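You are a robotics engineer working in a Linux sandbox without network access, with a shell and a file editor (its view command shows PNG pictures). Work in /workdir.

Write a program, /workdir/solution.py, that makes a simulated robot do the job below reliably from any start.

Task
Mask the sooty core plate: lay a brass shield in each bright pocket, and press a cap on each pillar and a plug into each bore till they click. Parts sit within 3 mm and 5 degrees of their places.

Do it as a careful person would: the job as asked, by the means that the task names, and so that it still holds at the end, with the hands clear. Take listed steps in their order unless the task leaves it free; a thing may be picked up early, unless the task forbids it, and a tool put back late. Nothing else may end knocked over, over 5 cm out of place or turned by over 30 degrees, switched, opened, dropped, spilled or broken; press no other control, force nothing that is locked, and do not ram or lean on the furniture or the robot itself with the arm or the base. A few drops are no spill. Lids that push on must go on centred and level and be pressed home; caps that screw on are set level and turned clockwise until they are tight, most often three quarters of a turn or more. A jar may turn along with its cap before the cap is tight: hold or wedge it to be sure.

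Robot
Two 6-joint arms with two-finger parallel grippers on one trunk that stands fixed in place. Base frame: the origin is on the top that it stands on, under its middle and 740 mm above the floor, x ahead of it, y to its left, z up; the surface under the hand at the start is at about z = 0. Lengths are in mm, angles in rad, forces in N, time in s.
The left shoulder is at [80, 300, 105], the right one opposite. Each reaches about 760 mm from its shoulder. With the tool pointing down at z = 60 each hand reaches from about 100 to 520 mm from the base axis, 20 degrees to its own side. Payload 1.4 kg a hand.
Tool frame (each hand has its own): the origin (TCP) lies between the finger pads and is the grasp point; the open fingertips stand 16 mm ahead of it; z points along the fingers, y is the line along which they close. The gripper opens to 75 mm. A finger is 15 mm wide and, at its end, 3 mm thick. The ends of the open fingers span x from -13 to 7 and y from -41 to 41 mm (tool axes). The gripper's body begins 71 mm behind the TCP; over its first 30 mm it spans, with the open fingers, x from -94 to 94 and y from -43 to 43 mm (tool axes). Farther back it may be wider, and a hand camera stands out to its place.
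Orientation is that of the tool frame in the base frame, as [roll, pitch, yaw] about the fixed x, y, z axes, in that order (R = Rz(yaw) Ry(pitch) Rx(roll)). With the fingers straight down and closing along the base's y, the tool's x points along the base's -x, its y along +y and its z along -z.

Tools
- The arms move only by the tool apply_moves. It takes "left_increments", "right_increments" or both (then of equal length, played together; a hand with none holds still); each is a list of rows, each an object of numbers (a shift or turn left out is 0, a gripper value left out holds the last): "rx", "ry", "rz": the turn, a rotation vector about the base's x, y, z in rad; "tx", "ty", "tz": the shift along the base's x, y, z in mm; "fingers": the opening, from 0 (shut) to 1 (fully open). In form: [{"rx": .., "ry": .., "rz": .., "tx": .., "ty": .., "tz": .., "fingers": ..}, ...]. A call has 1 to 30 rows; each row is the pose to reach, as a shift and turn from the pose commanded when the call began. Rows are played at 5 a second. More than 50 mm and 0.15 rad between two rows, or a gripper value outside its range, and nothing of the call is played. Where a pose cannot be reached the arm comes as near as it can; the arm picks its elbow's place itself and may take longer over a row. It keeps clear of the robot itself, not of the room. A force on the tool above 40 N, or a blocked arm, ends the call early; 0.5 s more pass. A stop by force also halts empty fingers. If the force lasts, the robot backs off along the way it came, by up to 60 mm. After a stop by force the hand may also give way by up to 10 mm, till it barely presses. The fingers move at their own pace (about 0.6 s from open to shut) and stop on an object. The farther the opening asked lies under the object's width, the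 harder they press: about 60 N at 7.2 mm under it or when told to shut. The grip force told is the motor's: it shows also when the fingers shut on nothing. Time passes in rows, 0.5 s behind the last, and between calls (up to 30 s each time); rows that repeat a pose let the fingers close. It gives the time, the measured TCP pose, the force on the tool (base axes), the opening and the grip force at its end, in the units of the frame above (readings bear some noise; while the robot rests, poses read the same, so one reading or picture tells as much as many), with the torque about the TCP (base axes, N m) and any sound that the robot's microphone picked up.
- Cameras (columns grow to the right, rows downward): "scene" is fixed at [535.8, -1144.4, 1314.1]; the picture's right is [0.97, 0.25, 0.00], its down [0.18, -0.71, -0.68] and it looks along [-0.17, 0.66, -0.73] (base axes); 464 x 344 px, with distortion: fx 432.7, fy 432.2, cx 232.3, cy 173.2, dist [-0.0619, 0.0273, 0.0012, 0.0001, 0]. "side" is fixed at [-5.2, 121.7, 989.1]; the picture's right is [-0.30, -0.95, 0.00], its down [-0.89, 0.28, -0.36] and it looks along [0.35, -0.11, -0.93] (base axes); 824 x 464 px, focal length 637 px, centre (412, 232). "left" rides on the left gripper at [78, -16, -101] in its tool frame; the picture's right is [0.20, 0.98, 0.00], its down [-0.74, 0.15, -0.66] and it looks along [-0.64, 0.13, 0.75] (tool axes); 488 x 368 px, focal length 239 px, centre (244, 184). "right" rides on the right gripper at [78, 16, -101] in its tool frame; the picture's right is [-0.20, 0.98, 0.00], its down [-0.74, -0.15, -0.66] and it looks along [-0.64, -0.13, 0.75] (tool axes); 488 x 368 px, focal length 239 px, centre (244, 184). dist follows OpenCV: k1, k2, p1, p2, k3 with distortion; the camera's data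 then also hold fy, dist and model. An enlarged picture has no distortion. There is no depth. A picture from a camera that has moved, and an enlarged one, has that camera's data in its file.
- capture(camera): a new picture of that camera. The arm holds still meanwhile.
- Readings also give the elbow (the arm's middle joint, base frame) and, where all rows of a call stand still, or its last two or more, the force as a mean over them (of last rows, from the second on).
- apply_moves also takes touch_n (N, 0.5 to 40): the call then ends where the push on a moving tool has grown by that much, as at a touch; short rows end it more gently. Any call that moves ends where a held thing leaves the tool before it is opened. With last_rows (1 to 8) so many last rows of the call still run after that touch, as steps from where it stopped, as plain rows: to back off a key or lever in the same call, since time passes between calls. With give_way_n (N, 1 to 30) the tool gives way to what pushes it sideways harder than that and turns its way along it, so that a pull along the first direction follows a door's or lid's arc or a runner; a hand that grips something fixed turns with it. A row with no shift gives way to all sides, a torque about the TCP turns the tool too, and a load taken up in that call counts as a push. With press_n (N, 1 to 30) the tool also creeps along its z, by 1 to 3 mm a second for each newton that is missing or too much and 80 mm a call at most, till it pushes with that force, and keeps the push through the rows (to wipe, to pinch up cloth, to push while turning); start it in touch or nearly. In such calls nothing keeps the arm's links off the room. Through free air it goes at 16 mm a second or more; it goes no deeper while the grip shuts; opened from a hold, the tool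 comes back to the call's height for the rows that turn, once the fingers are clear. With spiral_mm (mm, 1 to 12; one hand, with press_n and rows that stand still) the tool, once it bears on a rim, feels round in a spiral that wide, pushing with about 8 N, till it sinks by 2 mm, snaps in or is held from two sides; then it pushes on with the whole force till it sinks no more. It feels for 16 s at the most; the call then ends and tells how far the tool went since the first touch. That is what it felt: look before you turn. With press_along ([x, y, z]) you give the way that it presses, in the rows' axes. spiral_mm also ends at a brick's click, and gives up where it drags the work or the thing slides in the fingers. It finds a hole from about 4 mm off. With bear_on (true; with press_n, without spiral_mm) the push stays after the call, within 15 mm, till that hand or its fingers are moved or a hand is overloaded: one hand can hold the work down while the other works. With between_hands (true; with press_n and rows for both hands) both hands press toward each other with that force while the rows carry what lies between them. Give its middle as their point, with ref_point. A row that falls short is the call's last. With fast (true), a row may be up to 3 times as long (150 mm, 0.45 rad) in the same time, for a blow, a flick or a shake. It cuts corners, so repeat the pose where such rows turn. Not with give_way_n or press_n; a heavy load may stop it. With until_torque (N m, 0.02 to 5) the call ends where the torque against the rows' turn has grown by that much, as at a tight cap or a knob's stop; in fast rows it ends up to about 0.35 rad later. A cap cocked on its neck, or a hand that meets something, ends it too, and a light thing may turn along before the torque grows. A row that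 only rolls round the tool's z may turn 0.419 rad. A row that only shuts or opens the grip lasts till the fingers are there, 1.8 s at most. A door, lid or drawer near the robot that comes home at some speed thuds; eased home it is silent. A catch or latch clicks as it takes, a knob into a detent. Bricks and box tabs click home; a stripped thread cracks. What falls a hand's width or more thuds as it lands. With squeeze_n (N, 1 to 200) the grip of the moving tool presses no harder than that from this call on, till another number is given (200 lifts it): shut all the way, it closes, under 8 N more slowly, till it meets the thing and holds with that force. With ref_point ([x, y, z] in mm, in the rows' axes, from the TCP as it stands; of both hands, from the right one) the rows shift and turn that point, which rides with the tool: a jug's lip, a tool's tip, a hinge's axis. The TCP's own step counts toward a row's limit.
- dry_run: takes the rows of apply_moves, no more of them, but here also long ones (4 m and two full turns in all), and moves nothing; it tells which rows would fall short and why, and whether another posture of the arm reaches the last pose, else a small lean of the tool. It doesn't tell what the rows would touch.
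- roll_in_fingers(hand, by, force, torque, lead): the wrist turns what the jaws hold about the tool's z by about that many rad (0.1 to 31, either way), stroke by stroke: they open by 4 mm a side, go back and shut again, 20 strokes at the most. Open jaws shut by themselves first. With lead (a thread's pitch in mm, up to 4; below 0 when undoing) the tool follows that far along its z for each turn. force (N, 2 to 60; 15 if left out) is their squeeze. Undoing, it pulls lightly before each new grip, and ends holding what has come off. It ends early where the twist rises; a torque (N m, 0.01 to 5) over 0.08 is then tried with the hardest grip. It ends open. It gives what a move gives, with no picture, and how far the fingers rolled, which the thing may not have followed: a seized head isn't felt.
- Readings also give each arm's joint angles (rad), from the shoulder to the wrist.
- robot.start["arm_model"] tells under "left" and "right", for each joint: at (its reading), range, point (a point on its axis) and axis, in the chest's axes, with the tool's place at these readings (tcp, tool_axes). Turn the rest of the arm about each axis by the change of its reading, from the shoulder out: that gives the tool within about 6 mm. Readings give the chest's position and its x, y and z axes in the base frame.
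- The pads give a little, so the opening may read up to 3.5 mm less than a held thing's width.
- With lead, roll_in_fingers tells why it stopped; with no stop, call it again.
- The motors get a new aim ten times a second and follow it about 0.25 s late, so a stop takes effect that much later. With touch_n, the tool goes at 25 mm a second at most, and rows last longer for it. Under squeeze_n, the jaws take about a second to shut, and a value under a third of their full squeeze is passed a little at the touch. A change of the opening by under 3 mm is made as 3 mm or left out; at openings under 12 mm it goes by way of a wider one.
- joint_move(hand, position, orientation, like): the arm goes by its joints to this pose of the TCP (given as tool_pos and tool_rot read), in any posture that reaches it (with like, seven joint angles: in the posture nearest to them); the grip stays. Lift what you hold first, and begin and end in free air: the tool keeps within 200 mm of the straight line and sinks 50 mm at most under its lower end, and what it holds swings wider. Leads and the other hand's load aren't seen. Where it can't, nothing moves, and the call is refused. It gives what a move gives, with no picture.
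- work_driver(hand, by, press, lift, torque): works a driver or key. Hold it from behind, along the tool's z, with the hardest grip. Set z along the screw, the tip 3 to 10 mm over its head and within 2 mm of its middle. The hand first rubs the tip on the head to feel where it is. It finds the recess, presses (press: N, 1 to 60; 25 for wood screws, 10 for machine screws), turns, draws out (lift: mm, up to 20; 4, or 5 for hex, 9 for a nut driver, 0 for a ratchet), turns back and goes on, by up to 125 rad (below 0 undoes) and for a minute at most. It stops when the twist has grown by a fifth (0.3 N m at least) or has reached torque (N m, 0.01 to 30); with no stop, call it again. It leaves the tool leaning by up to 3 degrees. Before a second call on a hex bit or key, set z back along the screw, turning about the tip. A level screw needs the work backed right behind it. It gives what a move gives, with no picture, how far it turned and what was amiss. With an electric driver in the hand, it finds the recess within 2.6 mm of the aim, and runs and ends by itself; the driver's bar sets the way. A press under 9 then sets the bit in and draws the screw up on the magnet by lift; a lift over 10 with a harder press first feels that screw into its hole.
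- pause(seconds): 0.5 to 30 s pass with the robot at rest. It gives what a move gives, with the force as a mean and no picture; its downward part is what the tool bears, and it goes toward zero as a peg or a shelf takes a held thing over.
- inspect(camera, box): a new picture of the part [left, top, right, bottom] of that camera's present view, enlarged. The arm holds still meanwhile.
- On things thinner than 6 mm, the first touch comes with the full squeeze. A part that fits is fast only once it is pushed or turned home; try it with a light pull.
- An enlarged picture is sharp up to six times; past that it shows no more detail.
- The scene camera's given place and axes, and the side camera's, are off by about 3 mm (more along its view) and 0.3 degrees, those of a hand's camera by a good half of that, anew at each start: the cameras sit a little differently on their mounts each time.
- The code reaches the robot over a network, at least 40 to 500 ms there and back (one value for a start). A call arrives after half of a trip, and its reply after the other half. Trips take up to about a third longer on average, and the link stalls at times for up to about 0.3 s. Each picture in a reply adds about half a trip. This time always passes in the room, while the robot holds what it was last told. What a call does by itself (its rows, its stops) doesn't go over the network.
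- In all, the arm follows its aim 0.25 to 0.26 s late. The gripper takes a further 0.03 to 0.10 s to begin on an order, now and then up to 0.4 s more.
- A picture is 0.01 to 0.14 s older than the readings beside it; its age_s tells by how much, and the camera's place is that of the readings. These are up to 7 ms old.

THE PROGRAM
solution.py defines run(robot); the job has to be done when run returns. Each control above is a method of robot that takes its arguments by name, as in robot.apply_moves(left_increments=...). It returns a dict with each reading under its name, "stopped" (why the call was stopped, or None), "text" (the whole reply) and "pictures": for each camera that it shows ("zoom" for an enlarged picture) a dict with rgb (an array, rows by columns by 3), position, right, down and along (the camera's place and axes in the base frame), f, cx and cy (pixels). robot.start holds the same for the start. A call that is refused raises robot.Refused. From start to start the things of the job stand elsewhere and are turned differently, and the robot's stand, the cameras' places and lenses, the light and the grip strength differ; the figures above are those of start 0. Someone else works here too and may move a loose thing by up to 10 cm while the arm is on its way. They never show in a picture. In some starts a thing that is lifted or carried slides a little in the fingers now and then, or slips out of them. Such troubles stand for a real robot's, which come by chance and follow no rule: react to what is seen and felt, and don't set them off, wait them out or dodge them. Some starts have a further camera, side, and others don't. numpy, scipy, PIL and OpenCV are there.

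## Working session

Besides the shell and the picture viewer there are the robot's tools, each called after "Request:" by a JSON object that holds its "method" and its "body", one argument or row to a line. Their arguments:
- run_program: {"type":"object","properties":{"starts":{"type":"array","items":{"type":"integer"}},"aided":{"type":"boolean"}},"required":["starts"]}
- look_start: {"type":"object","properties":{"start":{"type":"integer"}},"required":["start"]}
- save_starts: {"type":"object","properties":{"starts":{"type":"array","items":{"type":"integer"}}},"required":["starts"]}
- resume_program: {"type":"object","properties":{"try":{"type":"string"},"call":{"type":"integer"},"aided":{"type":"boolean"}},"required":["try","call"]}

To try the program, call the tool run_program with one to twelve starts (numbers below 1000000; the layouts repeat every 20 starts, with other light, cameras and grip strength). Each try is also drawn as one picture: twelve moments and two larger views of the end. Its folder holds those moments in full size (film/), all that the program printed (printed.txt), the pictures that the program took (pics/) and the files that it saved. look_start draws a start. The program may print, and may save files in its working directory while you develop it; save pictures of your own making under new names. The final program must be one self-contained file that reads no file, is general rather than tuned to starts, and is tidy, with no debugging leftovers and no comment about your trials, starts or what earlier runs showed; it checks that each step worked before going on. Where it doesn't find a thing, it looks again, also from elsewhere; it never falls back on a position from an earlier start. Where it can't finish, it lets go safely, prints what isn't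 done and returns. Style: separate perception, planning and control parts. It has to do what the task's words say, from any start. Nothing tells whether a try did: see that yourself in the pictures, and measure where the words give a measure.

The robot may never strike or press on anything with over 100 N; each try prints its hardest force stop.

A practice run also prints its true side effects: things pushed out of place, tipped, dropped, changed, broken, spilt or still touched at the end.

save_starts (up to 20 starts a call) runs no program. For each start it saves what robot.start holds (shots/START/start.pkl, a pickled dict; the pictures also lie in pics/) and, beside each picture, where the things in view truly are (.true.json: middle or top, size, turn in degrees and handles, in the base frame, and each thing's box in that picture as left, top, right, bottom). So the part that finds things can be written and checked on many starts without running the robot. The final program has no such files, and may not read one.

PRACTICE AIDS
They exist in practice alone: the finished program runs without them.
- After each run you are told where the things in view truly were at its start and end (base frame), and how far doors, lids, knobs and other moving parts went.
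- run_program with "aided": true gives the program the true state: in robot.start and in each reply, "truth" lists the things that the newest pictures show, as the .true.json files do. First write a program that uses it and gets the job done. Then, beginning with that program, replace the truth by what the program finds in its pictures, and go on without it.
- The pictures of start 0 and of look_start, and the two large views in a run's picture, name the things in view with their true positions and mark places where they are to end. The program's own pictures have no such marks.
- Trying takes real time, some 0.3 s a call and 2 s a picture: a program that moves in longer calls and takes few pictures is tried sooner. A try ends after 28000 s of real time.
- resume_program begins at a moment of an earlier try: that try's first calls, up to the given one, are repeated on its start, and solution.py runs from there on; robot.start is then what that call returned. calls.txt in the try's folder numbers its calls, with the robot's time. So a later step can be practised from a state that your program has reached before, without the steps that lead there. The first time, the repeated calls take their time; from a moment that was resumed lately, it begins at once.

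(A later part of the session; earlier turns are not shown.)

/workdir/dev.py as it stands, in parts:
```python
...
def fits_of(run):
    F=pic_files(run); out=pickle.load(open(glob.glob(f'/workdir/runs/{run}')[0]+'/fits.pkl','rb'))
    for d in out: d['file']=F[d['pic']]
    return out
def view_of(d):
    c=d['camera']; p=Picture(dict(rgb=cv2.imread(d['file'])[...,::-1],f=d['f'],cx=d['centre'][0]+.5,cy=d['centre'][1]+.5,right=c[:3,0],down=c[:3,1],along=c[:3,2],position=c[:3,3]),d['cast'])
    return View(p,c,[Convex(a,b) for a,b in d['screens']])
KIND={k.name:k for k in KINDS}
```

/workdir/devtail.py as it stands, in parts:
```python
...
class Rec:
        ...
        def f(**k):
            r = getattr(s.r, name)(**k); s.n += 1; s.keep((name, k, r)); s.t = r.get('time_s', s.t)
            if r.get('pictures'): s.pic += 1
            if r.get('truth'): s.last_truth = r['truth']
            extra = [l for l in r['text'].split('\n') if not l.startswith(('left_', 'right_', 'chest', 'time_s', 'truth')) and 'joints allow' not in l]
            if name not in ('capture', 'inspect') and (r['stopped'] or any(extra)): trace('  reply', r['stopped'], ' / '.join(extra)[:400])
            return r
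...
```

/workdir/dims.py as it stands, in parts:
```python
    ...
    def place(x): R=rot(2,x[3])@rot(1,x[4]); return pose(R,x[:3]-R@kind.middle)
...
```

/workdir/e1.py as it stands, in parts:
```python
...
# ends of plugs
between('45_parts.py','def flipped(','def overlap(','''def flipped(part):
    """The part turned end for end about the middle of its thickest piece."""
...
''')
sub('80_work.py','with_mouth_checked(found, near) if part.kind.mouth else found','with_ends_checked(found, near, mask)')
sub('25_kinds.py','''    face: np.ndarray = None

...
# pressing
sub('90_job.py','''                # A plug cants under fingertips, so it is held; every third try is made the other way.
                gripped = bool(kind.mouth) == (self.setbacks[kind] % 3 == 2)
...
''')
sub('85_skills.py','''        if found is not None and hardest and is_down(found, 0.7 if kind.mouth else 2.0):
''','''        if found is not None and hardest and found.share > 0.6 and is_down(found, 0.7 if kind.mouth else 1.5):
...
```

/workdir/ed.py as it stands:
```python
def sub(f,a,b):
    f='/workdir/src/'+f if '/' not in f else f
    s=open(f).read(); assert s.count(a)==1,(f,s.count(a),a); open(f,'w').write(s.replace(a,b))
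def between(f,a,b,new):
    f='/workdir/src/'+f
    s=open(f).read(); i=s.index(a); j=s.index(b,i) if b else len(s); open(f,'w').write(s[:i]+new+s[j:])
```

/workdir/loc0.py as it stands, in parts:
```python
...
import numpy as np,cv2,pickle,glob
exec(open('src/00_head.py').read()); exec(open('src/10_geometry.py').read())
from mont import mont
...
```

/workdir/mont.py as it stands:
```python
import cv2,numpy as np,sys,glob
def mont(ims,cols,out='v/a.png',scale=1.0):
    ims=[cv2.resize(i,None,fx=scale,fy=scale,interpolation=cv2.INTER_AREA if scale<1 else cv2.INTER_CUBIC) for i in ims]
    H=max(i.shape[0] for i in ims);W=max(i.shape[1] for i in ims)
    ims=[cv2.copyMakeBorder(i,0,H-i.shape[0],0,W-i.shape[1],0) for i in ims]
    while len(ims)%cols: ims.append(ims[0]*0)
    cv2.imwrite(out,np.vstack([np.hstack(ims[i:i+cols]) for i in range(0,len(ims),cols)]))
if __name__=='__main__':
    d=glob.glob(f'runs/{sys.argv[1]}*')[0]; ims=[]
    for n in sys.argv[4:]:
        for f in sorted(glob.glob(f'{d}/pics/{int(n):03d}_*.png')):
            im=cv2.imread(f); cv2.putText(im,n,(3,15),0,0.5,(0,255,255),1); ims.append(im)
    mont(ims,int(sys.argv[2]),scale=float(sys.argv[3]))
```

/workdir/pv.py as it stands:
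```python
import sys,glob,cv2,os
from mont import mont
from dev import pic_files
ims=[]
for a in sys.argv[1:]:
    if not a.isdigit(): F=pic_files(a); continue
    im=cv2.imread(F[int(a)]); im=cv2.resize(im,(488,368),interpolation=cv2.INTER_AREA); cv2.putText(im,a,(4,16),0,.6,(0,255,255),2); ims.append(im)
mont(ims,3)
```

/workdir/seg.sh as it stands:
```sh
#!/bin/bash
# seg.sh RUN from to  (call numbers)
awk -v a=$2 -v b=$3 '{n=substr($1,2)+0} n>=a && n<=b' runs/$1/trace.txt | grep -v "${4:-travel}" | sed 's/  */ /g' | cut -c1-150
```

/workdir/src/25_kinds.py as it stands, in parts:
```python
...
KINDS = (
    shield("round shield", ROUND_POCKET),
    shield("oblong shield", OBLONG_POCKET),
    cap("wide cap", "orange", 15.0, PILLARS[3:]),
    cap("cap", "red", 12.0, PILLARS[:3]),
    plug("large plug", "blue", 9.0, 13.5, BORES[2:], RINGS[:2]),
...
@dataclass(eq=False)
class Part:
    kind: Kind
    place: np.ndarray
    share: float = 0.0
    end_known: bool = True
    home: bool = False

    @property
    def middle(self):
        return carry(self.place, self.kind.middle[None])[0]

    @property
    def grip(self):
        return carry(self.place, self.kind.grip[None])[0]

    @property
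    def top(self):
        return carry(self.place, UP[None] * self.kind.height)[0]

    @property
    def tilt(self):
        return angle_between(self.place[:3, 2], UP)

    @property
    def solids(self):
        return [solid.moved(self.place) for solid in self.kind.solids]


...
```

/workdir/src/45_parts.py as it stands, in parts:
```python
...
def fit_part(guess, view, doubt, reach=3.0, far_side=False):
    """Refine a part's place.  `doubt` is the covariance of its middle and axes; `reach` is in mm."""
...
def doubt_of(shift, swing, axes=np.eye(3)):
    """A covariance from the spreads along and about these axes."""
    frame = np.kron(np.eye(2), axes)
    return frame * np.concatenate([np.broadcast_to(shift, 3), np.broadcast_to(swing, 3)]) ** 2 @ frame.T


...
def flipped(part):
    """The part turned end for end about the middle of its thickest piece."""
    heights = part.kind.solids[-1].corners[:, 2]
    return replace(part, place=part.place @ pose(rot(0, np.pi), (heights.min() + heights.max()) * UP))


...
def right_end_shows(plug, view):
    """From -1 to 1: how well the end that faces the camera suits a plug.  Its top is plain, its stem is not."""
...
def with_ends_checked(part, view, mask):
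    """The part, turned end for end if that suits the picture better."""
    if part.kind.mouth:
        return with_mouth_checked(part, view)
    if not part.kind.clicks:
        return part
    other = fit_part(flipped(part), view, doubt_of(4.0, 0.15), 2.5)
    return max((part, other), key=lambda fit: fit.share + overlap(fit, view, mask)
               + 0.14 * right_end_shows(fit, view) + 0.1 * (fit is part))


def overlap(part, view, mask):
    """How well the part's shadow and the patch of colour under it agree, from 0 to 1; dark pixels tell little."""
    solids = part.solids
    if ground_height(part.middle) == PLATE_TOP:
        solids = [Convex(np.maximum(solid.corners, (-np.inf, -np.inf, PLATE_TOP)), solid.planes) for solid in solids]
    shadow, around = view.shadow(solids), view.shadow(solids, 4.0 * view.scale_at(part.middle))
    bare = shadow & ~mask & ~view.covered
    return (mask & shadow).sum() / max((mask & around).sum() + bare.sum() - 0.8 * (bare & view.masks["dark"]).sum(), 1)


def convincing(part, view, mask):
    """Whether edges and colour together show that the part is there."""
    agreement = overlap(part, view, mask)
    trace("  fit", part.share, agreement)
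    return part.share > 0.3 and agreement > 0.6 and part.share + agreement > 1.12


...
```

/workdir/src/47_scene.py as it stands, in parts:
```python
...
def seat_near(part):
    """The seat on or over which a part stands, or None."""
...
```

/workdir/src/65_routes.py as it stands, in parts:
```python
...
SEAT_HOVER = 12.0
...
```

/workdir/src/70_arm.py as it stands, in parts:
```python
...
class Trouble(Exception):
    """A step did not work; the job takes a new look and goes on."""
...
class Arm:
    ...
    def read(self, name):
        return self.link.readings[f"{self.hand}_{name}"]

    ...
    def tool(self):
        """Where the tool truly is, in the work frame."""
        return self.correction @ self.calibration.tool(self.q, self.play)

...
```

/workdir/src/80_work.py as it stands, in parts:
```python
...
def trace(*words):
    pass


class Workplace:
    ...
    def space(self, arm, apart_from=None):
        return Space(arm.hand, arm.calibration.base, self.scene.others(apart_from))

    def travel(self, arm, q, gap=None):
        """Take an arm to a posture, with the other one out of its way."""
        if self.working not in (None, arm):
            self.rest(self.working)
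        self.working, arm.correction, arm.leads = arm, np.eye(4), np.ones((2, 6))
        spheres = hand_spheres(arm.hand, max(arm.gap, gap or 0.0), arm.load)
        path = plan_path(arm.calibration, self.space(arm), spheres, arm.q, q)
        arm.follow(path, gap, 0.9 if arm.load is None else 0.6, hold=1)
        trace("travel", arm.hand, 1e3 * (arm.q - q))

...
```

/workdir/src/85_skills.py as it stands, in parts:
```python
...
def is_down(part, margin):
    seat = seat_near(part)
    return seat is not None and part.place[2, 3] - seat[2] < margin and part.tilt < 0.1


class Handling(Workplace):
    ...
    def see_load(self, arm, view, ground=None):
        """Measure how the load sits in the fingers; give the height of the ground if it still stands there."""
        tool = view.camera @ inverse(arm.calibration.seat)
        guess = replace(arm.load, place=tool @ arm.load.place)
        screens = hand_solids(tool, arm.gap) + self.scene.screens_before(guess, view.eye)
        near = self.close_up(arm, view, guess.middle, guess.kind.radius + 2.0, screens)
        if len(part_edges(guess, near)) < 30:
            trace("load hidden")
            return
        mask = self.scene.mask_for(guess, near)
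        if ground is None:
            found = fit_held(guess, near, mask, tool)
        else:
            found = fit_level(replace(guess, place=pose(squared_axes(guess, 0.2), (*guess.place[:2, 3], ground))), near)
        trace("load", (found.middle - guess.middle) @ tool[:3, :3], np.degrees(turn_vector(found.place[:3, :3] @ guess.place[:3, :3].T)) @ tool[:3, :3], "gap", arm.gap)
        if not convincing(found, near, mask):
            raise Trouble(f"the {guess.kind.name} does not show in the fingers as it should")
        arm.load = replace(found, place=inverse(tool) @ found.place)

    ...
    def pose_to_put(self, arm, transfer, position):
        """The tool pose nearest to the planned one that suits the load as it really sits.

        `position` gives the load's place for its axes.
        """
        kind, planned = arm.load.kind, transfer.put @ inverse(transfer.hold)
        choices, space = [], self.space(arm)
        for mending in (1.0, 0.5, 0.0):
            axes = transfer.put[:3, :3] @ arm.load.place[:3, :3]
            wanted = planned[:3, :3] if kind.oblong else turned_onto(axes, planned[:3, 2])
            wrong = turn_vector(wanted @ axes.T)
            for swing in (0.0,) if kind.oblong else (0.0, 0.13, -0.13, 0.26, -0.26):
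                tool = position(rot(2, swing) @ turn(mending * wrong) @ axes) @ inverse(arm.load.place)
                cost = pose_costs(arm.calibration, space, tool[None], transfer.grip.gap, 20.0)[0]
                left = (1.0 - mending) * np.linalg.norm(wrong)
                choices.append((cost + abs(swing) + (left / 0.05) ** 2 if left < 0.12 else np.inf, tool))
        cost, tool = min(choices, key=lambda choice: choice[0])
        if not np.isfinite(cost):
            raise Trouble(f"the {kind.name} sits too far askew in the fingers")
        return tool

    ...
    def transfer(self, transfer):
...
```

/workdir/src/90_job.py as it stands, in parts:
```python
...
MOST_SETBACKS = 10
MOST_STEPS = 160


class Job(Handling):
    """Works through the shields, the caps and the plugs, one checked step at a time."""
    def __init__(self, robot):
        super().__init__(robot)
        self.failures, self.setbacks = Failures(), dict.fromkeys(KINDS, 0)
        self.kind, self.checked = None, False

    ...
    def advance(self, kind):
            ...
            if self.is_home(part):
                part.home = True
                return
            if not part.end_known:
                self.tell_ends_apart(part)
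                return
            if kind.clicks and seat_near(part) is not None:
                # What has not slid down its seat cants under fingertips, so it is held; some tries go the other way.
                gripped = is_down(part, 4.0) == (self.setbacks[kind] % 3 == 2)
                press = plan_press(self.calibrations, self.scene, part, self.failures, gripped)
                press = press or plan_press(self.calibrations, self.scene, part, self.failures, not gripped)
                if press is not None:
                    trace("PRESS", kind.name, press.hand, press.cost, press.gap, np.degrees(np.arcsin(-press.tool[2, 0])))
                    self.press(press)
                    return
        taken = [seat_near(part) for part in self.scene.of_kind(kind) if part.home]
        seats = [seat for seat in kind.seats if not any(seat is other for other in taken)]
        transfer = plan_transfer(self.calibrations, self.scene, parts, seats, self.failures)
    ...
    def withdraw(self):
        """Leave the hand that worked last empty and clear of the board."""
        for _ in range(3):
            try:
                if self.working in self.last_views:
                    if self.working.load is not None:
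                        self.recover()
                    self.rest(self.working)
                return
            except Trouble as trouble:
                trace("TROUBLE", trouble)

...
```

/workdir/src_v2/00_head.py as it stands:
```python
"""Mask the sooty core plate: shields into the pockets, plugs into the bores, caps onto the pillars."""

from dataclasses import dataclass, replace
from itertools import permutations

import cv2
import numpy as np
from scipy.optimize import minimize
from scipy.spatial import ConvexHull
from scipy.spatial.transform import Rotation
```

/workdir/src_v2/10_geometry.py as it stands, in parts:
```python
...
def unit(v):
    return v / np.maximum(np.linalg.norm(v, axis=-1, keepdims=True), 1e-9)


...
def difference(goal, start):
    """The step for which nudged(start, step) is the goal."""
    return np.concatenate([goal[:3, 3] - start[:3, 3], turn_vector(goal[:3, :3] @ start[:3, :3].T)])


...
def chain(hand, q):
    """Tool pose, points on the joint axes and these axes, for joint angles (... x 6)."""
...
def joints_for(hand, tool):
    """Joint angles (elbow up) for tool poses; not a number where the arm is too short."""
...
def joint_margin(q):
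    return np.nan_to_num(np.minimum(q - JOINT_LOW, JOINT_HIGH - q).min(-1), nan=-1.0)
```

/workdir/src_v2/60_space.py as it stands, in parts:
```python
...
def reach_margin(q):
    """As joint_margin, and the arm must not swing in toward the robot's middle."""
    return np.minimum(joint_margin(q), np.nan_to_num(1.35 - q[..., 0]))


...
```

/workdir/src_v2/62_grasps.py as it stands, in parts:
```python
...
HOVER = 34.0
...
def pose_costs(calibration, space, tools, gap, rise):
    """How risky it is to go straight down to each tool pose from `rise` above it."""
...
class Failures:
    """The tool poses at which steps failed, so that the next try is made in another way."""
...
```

```bash
cd /workdir && ./seg.sh 015_start14 455 629 "travel\|look " | cut -c1-200; grep -n "search" runs/015_start14/trace.txt | head -10
```

```text
[460 p200 t630] again small plug [-0.03 -0.07 -6.22] 0.65
[460 p200 t630] fit 0.74 0.98
[460 p200 t630] settled [-49.81 0.13 21.89] 0.65 0.74
[460 p200 t630] pressed [ 0.19 0.13 -0.11]
[460 p200 t630] TRANSFER small plug right 6.68 from [ 36.61 -165.49 19.24] 89.03 lean -5.00 -5.00 to None [ -97.25 -150.81 34.55] 
[464 p202 t641] again small plug [-3.97 4.79 2.85] 89.00
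[464 p202 t641] fit 0.76 0.91
[464 p202 t641] settled [ 19.87 -153.52 22.5 ] 90.00 0.76
[466 p202 t645] at grasp True [ 0.17 -0.43 -0.89 0. -0.01 -0. ]
[467 p202 t646] shut 18.70 23.20
[470 p204 t648] load [ 0.59 -0.24 1.01] [ 0.07 -1.7 -0.08] gap 18.70
[470 p204 t648] fit 0.66 0.96
[474 p206 t658] load [-0.08 -0.01 0.19] [-0.12 -0.6 0.02] gap 18.70
[474 p206 t658] fit 0.64 0.95
[476 p206 t662] down [-0.2 -0.55 0.94 -0. -0. 0. ]
[481 p208 t666] again small plug [ 2.94 1.4 -0.64] 93.15
[481 p208 t666] fit 0.12 0.47
[482 p209 t666] identify small plug [ -85.14 -146.73 21.83] 89.49 True
[482 p209 t666] fit 0.74 0.90
[482 p209 t666] TRANSFER small plug right 3.81 from [ -84.99 -146.95 22.49] 90.00 lean -40.00 50.00 to [50. 0. 22.] [45.85 -7.19 56.66] 
[485 p211 t671] again small plug [ 0.11 -0.06 -0.52] 91.13
[485 p211 t671] fit 0.78 0.94
[485 p211 t671] settled [ -72.38 -154.26 22.5 ] 90.00 0.78
[487 p211 t675] at grasp True [ 0.44 0.2 -0.95 -0. -0. 0. ]
[488 p211 t676] shut 18.70 22.80
[491 p213 t678] load [-0.65 -0.17 1.82] [0.18 1.78 0.02] gap 18.70
[491 p213 t678] fit 0.71 0.95
[496 p216 t689] load [ 0.14 0.06 -0.37] [ 0.21 -0.81 0.08] gap 18.70
[496 p216 t689] fit 0.73 0.84
[496 p216 t689] over seat [-1.28 -0.38 24.26] 0.41
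[502 p219 t694] load [ 0.18 0.01 -0.26] [ 0.13 -0.15 0.12] gap 18.70
[502 p219 t694] fit 0.59 0.55
[502 p219 t694] TROUBLE the small plug does not show in the fingers as it should
[512 p221 t713] again small plug [ 0.02 0.19 -0.84] 91.54
[512 p221 t713] fit 0.74 0.94
[512 p221 t713] settled [ -73.73 -154.72 22.5 ] 90.00 0.74
[513 p222 t713] TRANSFER small plug right 3.81 from [ -86.31 -147.5 22.5 ] 90.00 lean -40.00 50.00 to [50. 0. 22.] [41.7 0. 56.66] 
[516 p224 t716] again small plug [ 0.14 0.13 -0.98] 91.68
[516 p224 t716] fit 0.73 0.94
[516 p224 t716] settled [ -73.73 -154.62 22.5 ] 90.00 0.73
[518 p224 t720] at grasp True [-0.38 -1.12 -1.22 -0. -0. 0. ]
[519 p224 t721] shut 19.10 20.30
[522 p226 t723] load [0.07 0.3 0.01] [ 0.05 -0.33 0.5 ] gap 18.70
[522 p226 t723] fit 0.68 0.94
[527 p229 t734] load [-0.15 -0.07 0.33] [0.1 0.27 0.32] gap 18.70
[527 p229 t734] fit 0.71 0.78
[527 p229 t734] over seat [-0.9 1.77 24.25] 0.67
[535 p232 t740] load [-0.39 -0.15 0.79] [-0.03 1.73 0.23] gap 18.70
[535 p232 t740] fit 0.57 0.75
[535 p232 t740] over seat [ 1.34 -1.45 17.07] 1.56
[542 p235 t744] load [ 0.24 0.06 -0.49] [ 0.08 -1.14 0.08] gap 18.70
[542 p235 t744] fit 0.72 0.36
[542 p235 t744] TROUBLE the small plug does not show in the fingers as it should
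[552 p237 t764] again small plug [ 1.47 3.07 -0.56] 91.60
[552 p237 t764] fit 0.76 0.94
[552 p237 t764] settled [ -72.06 -151.45 22.5 ] 90.00 0.76
[553 p238 t764] TRANSFER small plug right 4.38 from [ -84.46 -143.93 22.5 ] 90.00 lean -40.00 50.00 to [50. 0. 22.] [47.85 -8.02 56.66] 
[556 p240 t767] again small plug [ 0.1 0.09 -0.51] 91.87
[556 p240 t767] fit 0.69 0.94
[556 p240 t767] settled [ -72.04 -151.37 22.5 ] 90.00 0.69
[558 p240 t771] at grasp True [ 0.37 0.55 0.06 0.01 -0. 0. ]
[559 p240 t772] shut 18.70 27.00
[562 p242 t774] load [-0.97 -0.18 1.54] [ 0.18 1.81 -0.04] gap 18.70
[562 p242 t774] fit 0.70 0.95
[567 p245 t785] load [-0.05 -0.05 0.09] [0.06 0.1 0.09] gap 18.70
[567 p245 t785] fit 0.69 0.90
[567 p245 t785] over seat [-0.27 -0.15 24.12] 0.46
[574 p248 t790] load [ 0.12 0.03 -0.17] [0.08 0.19 0.04] gap 18.70
[574 p248 t790] fit 0.61 0.90
[574 p248 t790] over seat [ 0.78 -0.95 15.72] 0.87
[576 p248 t792] entered [-0.01 0.67 11.6 ] 0.72 [-0.7 -0.6 0.9]
[577 p248 t794] sunk [-0.28 1.32 8.71] 0.85 [ 0. -1.5 4.8]
[578 p248 t796] press 7.00 [-1.59 0.77 4.32] [0.7 0.2 7.3]
[584 p250 t802] again small plug [ 0.42 -1.46 0.08] 2.16
[584 p250 t802] fit 0.81 0.84
[584 p250 t802] settled [50.03 0.64 28.43] 2.16 0.81
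[584 p250 t802] PRESS small plug right 0.17 0.00 -10.00
[589 p253 t810] again small plug [-0.2 -0.6 0.8] 0.93
[589 p253 t810] fit 0.63 0.97
[589 p253 t810] settled [49.81 -0.27 29.22] 0.93 0.63
[594 p253 t818] press 9.00 [ 1.01 -0.7 33.72] [-1.4 -0.8 7.6]
[595 p253 t820] press 15.00 [ 1.31 -0.98 31.57] [-0.1 -0.1 15.8]
[596 p253 t822] press 21.00 [ 0.68 -1.82 30.44] [-1.2 -1.7 20.8]
[597 p253 t824] press 26.00 [-1.37 -3.18 25.78] [-1.2 -0.6 24.9]
[598 p253 t826] press 31.00 [-1.16 -4.22 22.45] [ 0.1 0.2 30.5]
[599 p253 t827] reply stopped in row 4 (right hand): the arm was blocked (hand on something outside); the commanded pose is now the measured one stops
[600 p253 t828] reply None stops so far: 1
[601 p253 t829] reply None stops so far: 1
[602 p253 t831] reply None stops so far: 1
[605 p256 t831] again small plug [ 0.63 0.28 -2.06] 2.08
[605 p256 t831] fit 0.53 0.98
[605 p256 t831] settled [49.95 -0.08 27.16] 2.08 0.53
[605 p256 t831] pressed [-0.05 -0.08 5.16]
[605 p256 t831] TROUBLE the small plug has not gone home
[606 p256 t833] reply None stops so far: 1
[607 p256 t834] reply None stops so far: 1
[608 p257 t834] PRESS small plug right 0.64 32.00 -5.00
[609 p257 t841] reply None stops so far: 1
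[610 p257 t843] reply None stops so far: 1
[613 p260 t843] again small plug [ 0.03 -0.06 -0.16] 3.54
[613 p260 t843] fit 0.67 0.98
[613 p260 t843] settled [49.72 0.19 27.02] 3.54 0.67
[614 p260 t846] reply None stops so far: 1
[615 p260 t847] reply None stops so far: 1
[616 p260 t848] reply None stops so far: 1
[616 p260 t848] held [ 0.05 -0.41 -0.59] 18.30 50.10
[617 p260 t850] reply None stops so far: 1
[617 p260 t850] press 9.00 [-0.12 -0.43 31.41] [0.8 1. 9.2]
[618 p260 t852] reply None stops so far: 1
[618 p260 t852] press 15.00 [-0.92 -1.01 29.43] [-1.7 -1. 14.1]
[619 p260 t854] reply None heard: snap / stops so far: 1
[619 p260 t854] press 21.00 [-1.99 -0.98 24.94] [ 0.4 0.4 19.9]
[620 p260 t856] reply None stops so far: 1
[621 p260 t857] reply None stops so far: 1
[622 p260 t859] reply None stops so far: 1
[625 p263 t859] again small plug [-0.16 0.24 -4.33] 2.91
[625 p263 t859] fit 0.69 0.97
[625 p263 t859] settled [49.71 0.37 22.68] 2.91 0.69
[625 p263 t859] pressed [-0.29 0.37 0.68]
[626 p263 t862] reply None stops so far: 1
[628 p264 t869] reply None stops so far: 1
[629 p264 t870] reply None stops so far: 1
36:[38 p26 t50] search
39:[40 p27 t54] search
43:[43 p28 t63] search
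46:[45 p29 t65] search
49:[47 p30 t68] search
53:[51 p31 t82] search
56:[53 p32 t88] search
59:[55 p33 t94] search
```

```bash
cd /workdir && python pv.py 015_start12 185 188 189 015_start14 208 216 219 232 235 248
```

```text
(no output)
```

View /workdir/v/a.png

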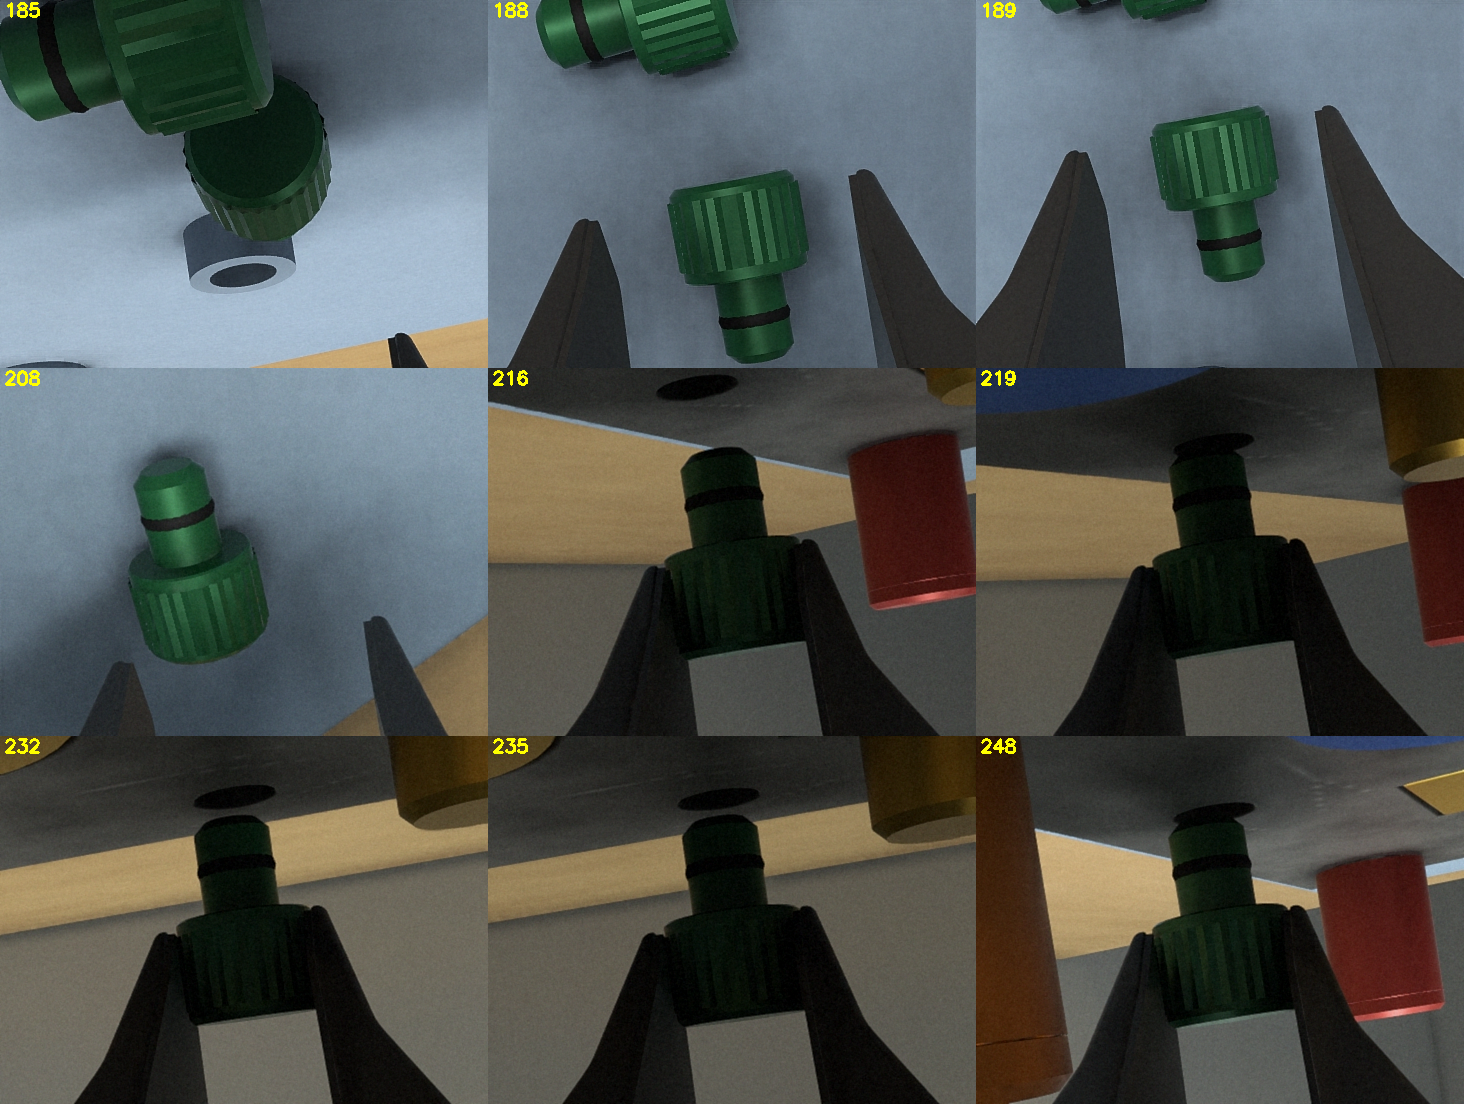

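```bash
cd /workdir && cat > en1.py <<'EOF'
from dev import *
for run in sorted(glob.glob('runs/015_*')):
    run=run[5:]; out=[]
    for d in fits_of(run):
        if d['who']!='find_again' or 'plug' not in d['kind']: continue
        k=KIND[d['kind']]; p=Part(k,d['found'],d['share'])
        if seat_near(p) is not None or d['share']<0.3: continue
        v=view_of(d); mask=v.masks[k.colour]
        o=fit_part(flipped(p),v,doubt_of(4.0,0.15),2.5)
        m=[f.share+overlap(f,v,mask)+0.14*right_end_shows(f,v) for f in (p,o)]
        out.append('%d:%.2f(%.1f)'%(d['pic'],m[0]-m[1],unit(v.eye-p.middle)@p.place[:3,2]))
    print(run,*out)
EOF
python en1.py
```

```text
015_start0 149:0.43(0.9) 167:0.60(0.9) 185:0.41(0.9) 203:0.40(-0.4) 209:0.37(-0.4) 211:0.64(0.0) 224:0.31(-0.3) 230:0.71(0.0) 232:0.46(0.1)
015_start12 149:0.55(0.9) 167:0.43(0.9) 185:-0.21(0.9) 188:-0.62(-0.0) 192:-0.29(0.9) 195:-0.63(-0.0) 199:-0.27(0.9) 202:-0.57(-0.0) 206:0.66(0.5) 212:0.84(0.5) 214:0.64(0.0) 232:0.32(0.9)
015_start14 148:0.50(0.9) 166:0.64(0.9) 184:0.62(-0.0) 202:0.47(-0.3) 211:0.65(0.1) 221:0.64(0.1) 224:0.64(0.1) 237:0.59(0.1) 240:0.58(0.1)
015_start15
015_start16 137:0.62(0.9) 158:0.52(0.8) 176:0.31(0.9) 192:0.56(-0.5) 198:0.47(-0.4) 200:0.47(0.9) 221:0.59(-0.5) 224:0.60(-0.6) 230:0.68(-0.5) 232:0.62(0.0)
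015_start19 141:0.55(0.9) 166:0.46(0.9) 184:0.30(0.9) 202:0.11(0.6) 208:0.79(0.5) 210:0.65(0.1)
015_start2 146:0.48(0.9) 164:0.51(0.9) 182:0.31(-0.4) 188:0.28(-0.4) 190:0.66(0.0) 211:0.64(0.1) 217:0.65(0.1) 219:0.68(0.0)
015_start7 154:0.49(0.9) 172:0.51(0.8) 190:0.45(0.9) 197:0.75(-0.1) 218:0.28(-0.4) 224:0.29(-0.4) 226:0.62(0.1)
015_start9 134:0.55(0.9) 152:0.42(0.9) 170:0.50(0.1) 188:0.69(0.0)
```

```bash
cd /workdir && python - <<'EOF'
from ed import *
sub('25_kinds.py','''class Part:
    kind: Kind
    place: np.ndarray
    share: float = 0.0
    end_known: bool = True
''','''class Part:
    """A part at a place.  `share` is how much of its outline was seen; `end_lead` is how sure its way round is."""

    kind: Kind
    place: np.ndarray
    share: float = 0.0
    end_known: bool = True
    end_lead: float = 0.1
''')
between('45_parts.py','''    other = fit_part(flipped(part), view, doubt_of(4.0, 0.15), 2.5)
''','''

def overlap(''','''    other = fit_part(flipped(part), view, doubt_of(4.0, 0.15), 2.5)
    merits = [fit.share + overlap(fit, view, mask) + 0.14 * right_end_shows(fit, view) for fit in (part, other)]
    lead = merits[0] - merits[1]
    if -lead > part.end_lead:
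        return replace(other, end_lead=min(-lead, 0.35))
    return replace(part, end_lead=np.clip(lead, part.end_lead, 0.35))
''')
EOF
sed -n '/^def with_ends_checked/,/^def overlap/p' src/45_parts.py; cat ed.py
```

```text
def with_ends_checked(part, view, mask):
    """The part, turned end for end if that suits the picture better."""
    if part.kind.mouth:
        return with_mouth_checked(part, view)
    if not part.kind.clicks:
        return part
    other = fit_part(flipped(part), view, doubt_of(4.0, 0.15), 2.5)
    merits = [fit.share + overlap(fit, view, mask) + 0.14 * right_end_shows(fit, view) for fit in (part, other)]
    lead = merits[0] - merits[1]
    if -lead > part.end_lead:
        return replace(other, end_lead=min(-lead, 0.35))
    return replace(part, end_lead=np.clip(lead, part.end_lead, 0.35))


def overlap(part, view, mask):
def sub(f,a,b):
    f='/workdir/src/'+f if '/' not in f else f
    s=open(f).read(); assert s.count(a)==1,(f,s.count(a),a); open(f,'w').write(s.replace(a,b))
def between(f,a,b,new):
    f='/workdir/src/'+f
    s=open(f).read(); i=s.index(a); j=s.index(b,i) if b else len(s); open(f,'w').write(s[:i]+new+s[j:])
```

```bash
cd /workdir && python - <<'EOF'
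from ed import *
sub('85_skills.py','''        if not convincing(found, near, mask):
            raise Trouble(f"the {guess.kind.name} does not show in the fingers as it should")
''','''        change = difference(found.place, guess.place)
        unmoved = found.share > 0.45 and np.linalg.norm(change[:3]) < 1.5 and np.linalg.norm(change[3:]) < 0.06
        if not (convincing(found, near, mask) or unmoved):
            raise Trouble(f"the {guess.kind.name} does not show in the fingers as it should")
''')
sub('85_skills.py','''                cost = pose_costs(arm.calibration, space, tool[None], transfer.grip.gap, 20.0)[0]
''','''                cost = pose_costs(arm.calibration, space, tool[None], transfer.grip.gap, rise)[0]
''')
sub('85_skills.py','''        choices, space = [], self.space(arm)
        for mending''','''        choices, space = [], self.space(arm)
        rise = HOVER if transfer.seat is None else kind.entry + SEAT_HOVER - kind.release
        for mending''')
sub('80_work.py','''        """Take an arm to a posture, with the other one out of its way."""
''','''        """Take an arm to a posture, with the other one out of its way."""
        if np.isnan(q).any():
            raise Trouble(f"the {arm.hand} arm cannot reach there")
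''')
sub('60_space.py','''    """As joint_margin, and the arm must not swing in toward the robot's middle."""
    return np.minimum(joint_margin(q), np.nan_to_num(1.35 - q[..., 0]))
''','''    """As joint_margin; the arm must also neither swing in toward the robot's middle nor stretch out straight."""
    return np.minimum(joint_margin(q), np.nan_to_num(np.minimum(1.35 - q[..., 0], (q[..., 2] - 0.5) / 2)))
''')
sub('90_job.py','''                gripped = is_down(part, 4.0) == (self.setbacks[kind] % 3 == 2)
''','''                self.presses[tuple(seat_near(part))] += 1
                gripped = is_down(part, 4.0) == (self.presses[tuple(seat_near(part))] % 3 == 0)
''')
sub('90_job.py','''        self.failures, self.setbacks = Failures(), dict.fromkeys(KINDS, 0)
''','''        self.failures, self.setbacks, self.presses = Failures(), Counter(), Counter()
''')
sub('00_head.py','''from dataclasses import''','''from collections import Counter
from dataclasses import''')
sub('90_job.py','''MOST_STEPS = 160
''','''MOST_STEPS = 160
# A picture or pose that the sums cannot cope with sets the job back like any step that fails.
SETBACKS = (Trouble, ArithmeticError, LookupError, ValueError, cv2.error)
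''')
s=open('/workdir/src/90_job.py').read()
s=s.replace('except Trouble as trouble:\n                trace("TROUBLE", trouble)','except SETBACKS as trouble:\n                trace("TROUBLE", trouble if isinstance(trouble, Trouble) else traceback.format_exc())')
open('/workdir/src/90_job.py','w').write(s)
EOF
./build.sh; grep -n "SETBACKS" src/90_job.py; python - <<'EOF'
import sys; sys.path.insert(0,'/workdir')
from dev import *
q=np.array([[0,0.8,x,0.5,1.57,0] for x in (0.24,0.3,0.44,0.5,0.6,0.82,1.0)])
t,p,a=chain('left',q); print(np.linalg.norm(p[:,3]-p[:,1],axis=1)); print(joints_for('left',t)[:,2])
EOF
```

```text
6:MOST_SETBACKS = 10
9:SETBACKS = (Trouble, ArithmeticError, LookupError, ValueError, cv2.error)
70:            kinds = [kind for kind in kinds if self.left_to_do(kind) and self.setbacks[kind] < MOST_SETBACKS]
127:            except SETBACKS as trouble:
140:            except SETBACKS as trouble:
147:                if in_a_row > (3 if self.kind is None else 3 * MOST_SETBACKS):
[516.24  516.009 513.667 511.892 507.912 494.708 479.45 ]
[ nan  nan  nan 0.5  0.6  0.82 1.  ]
```

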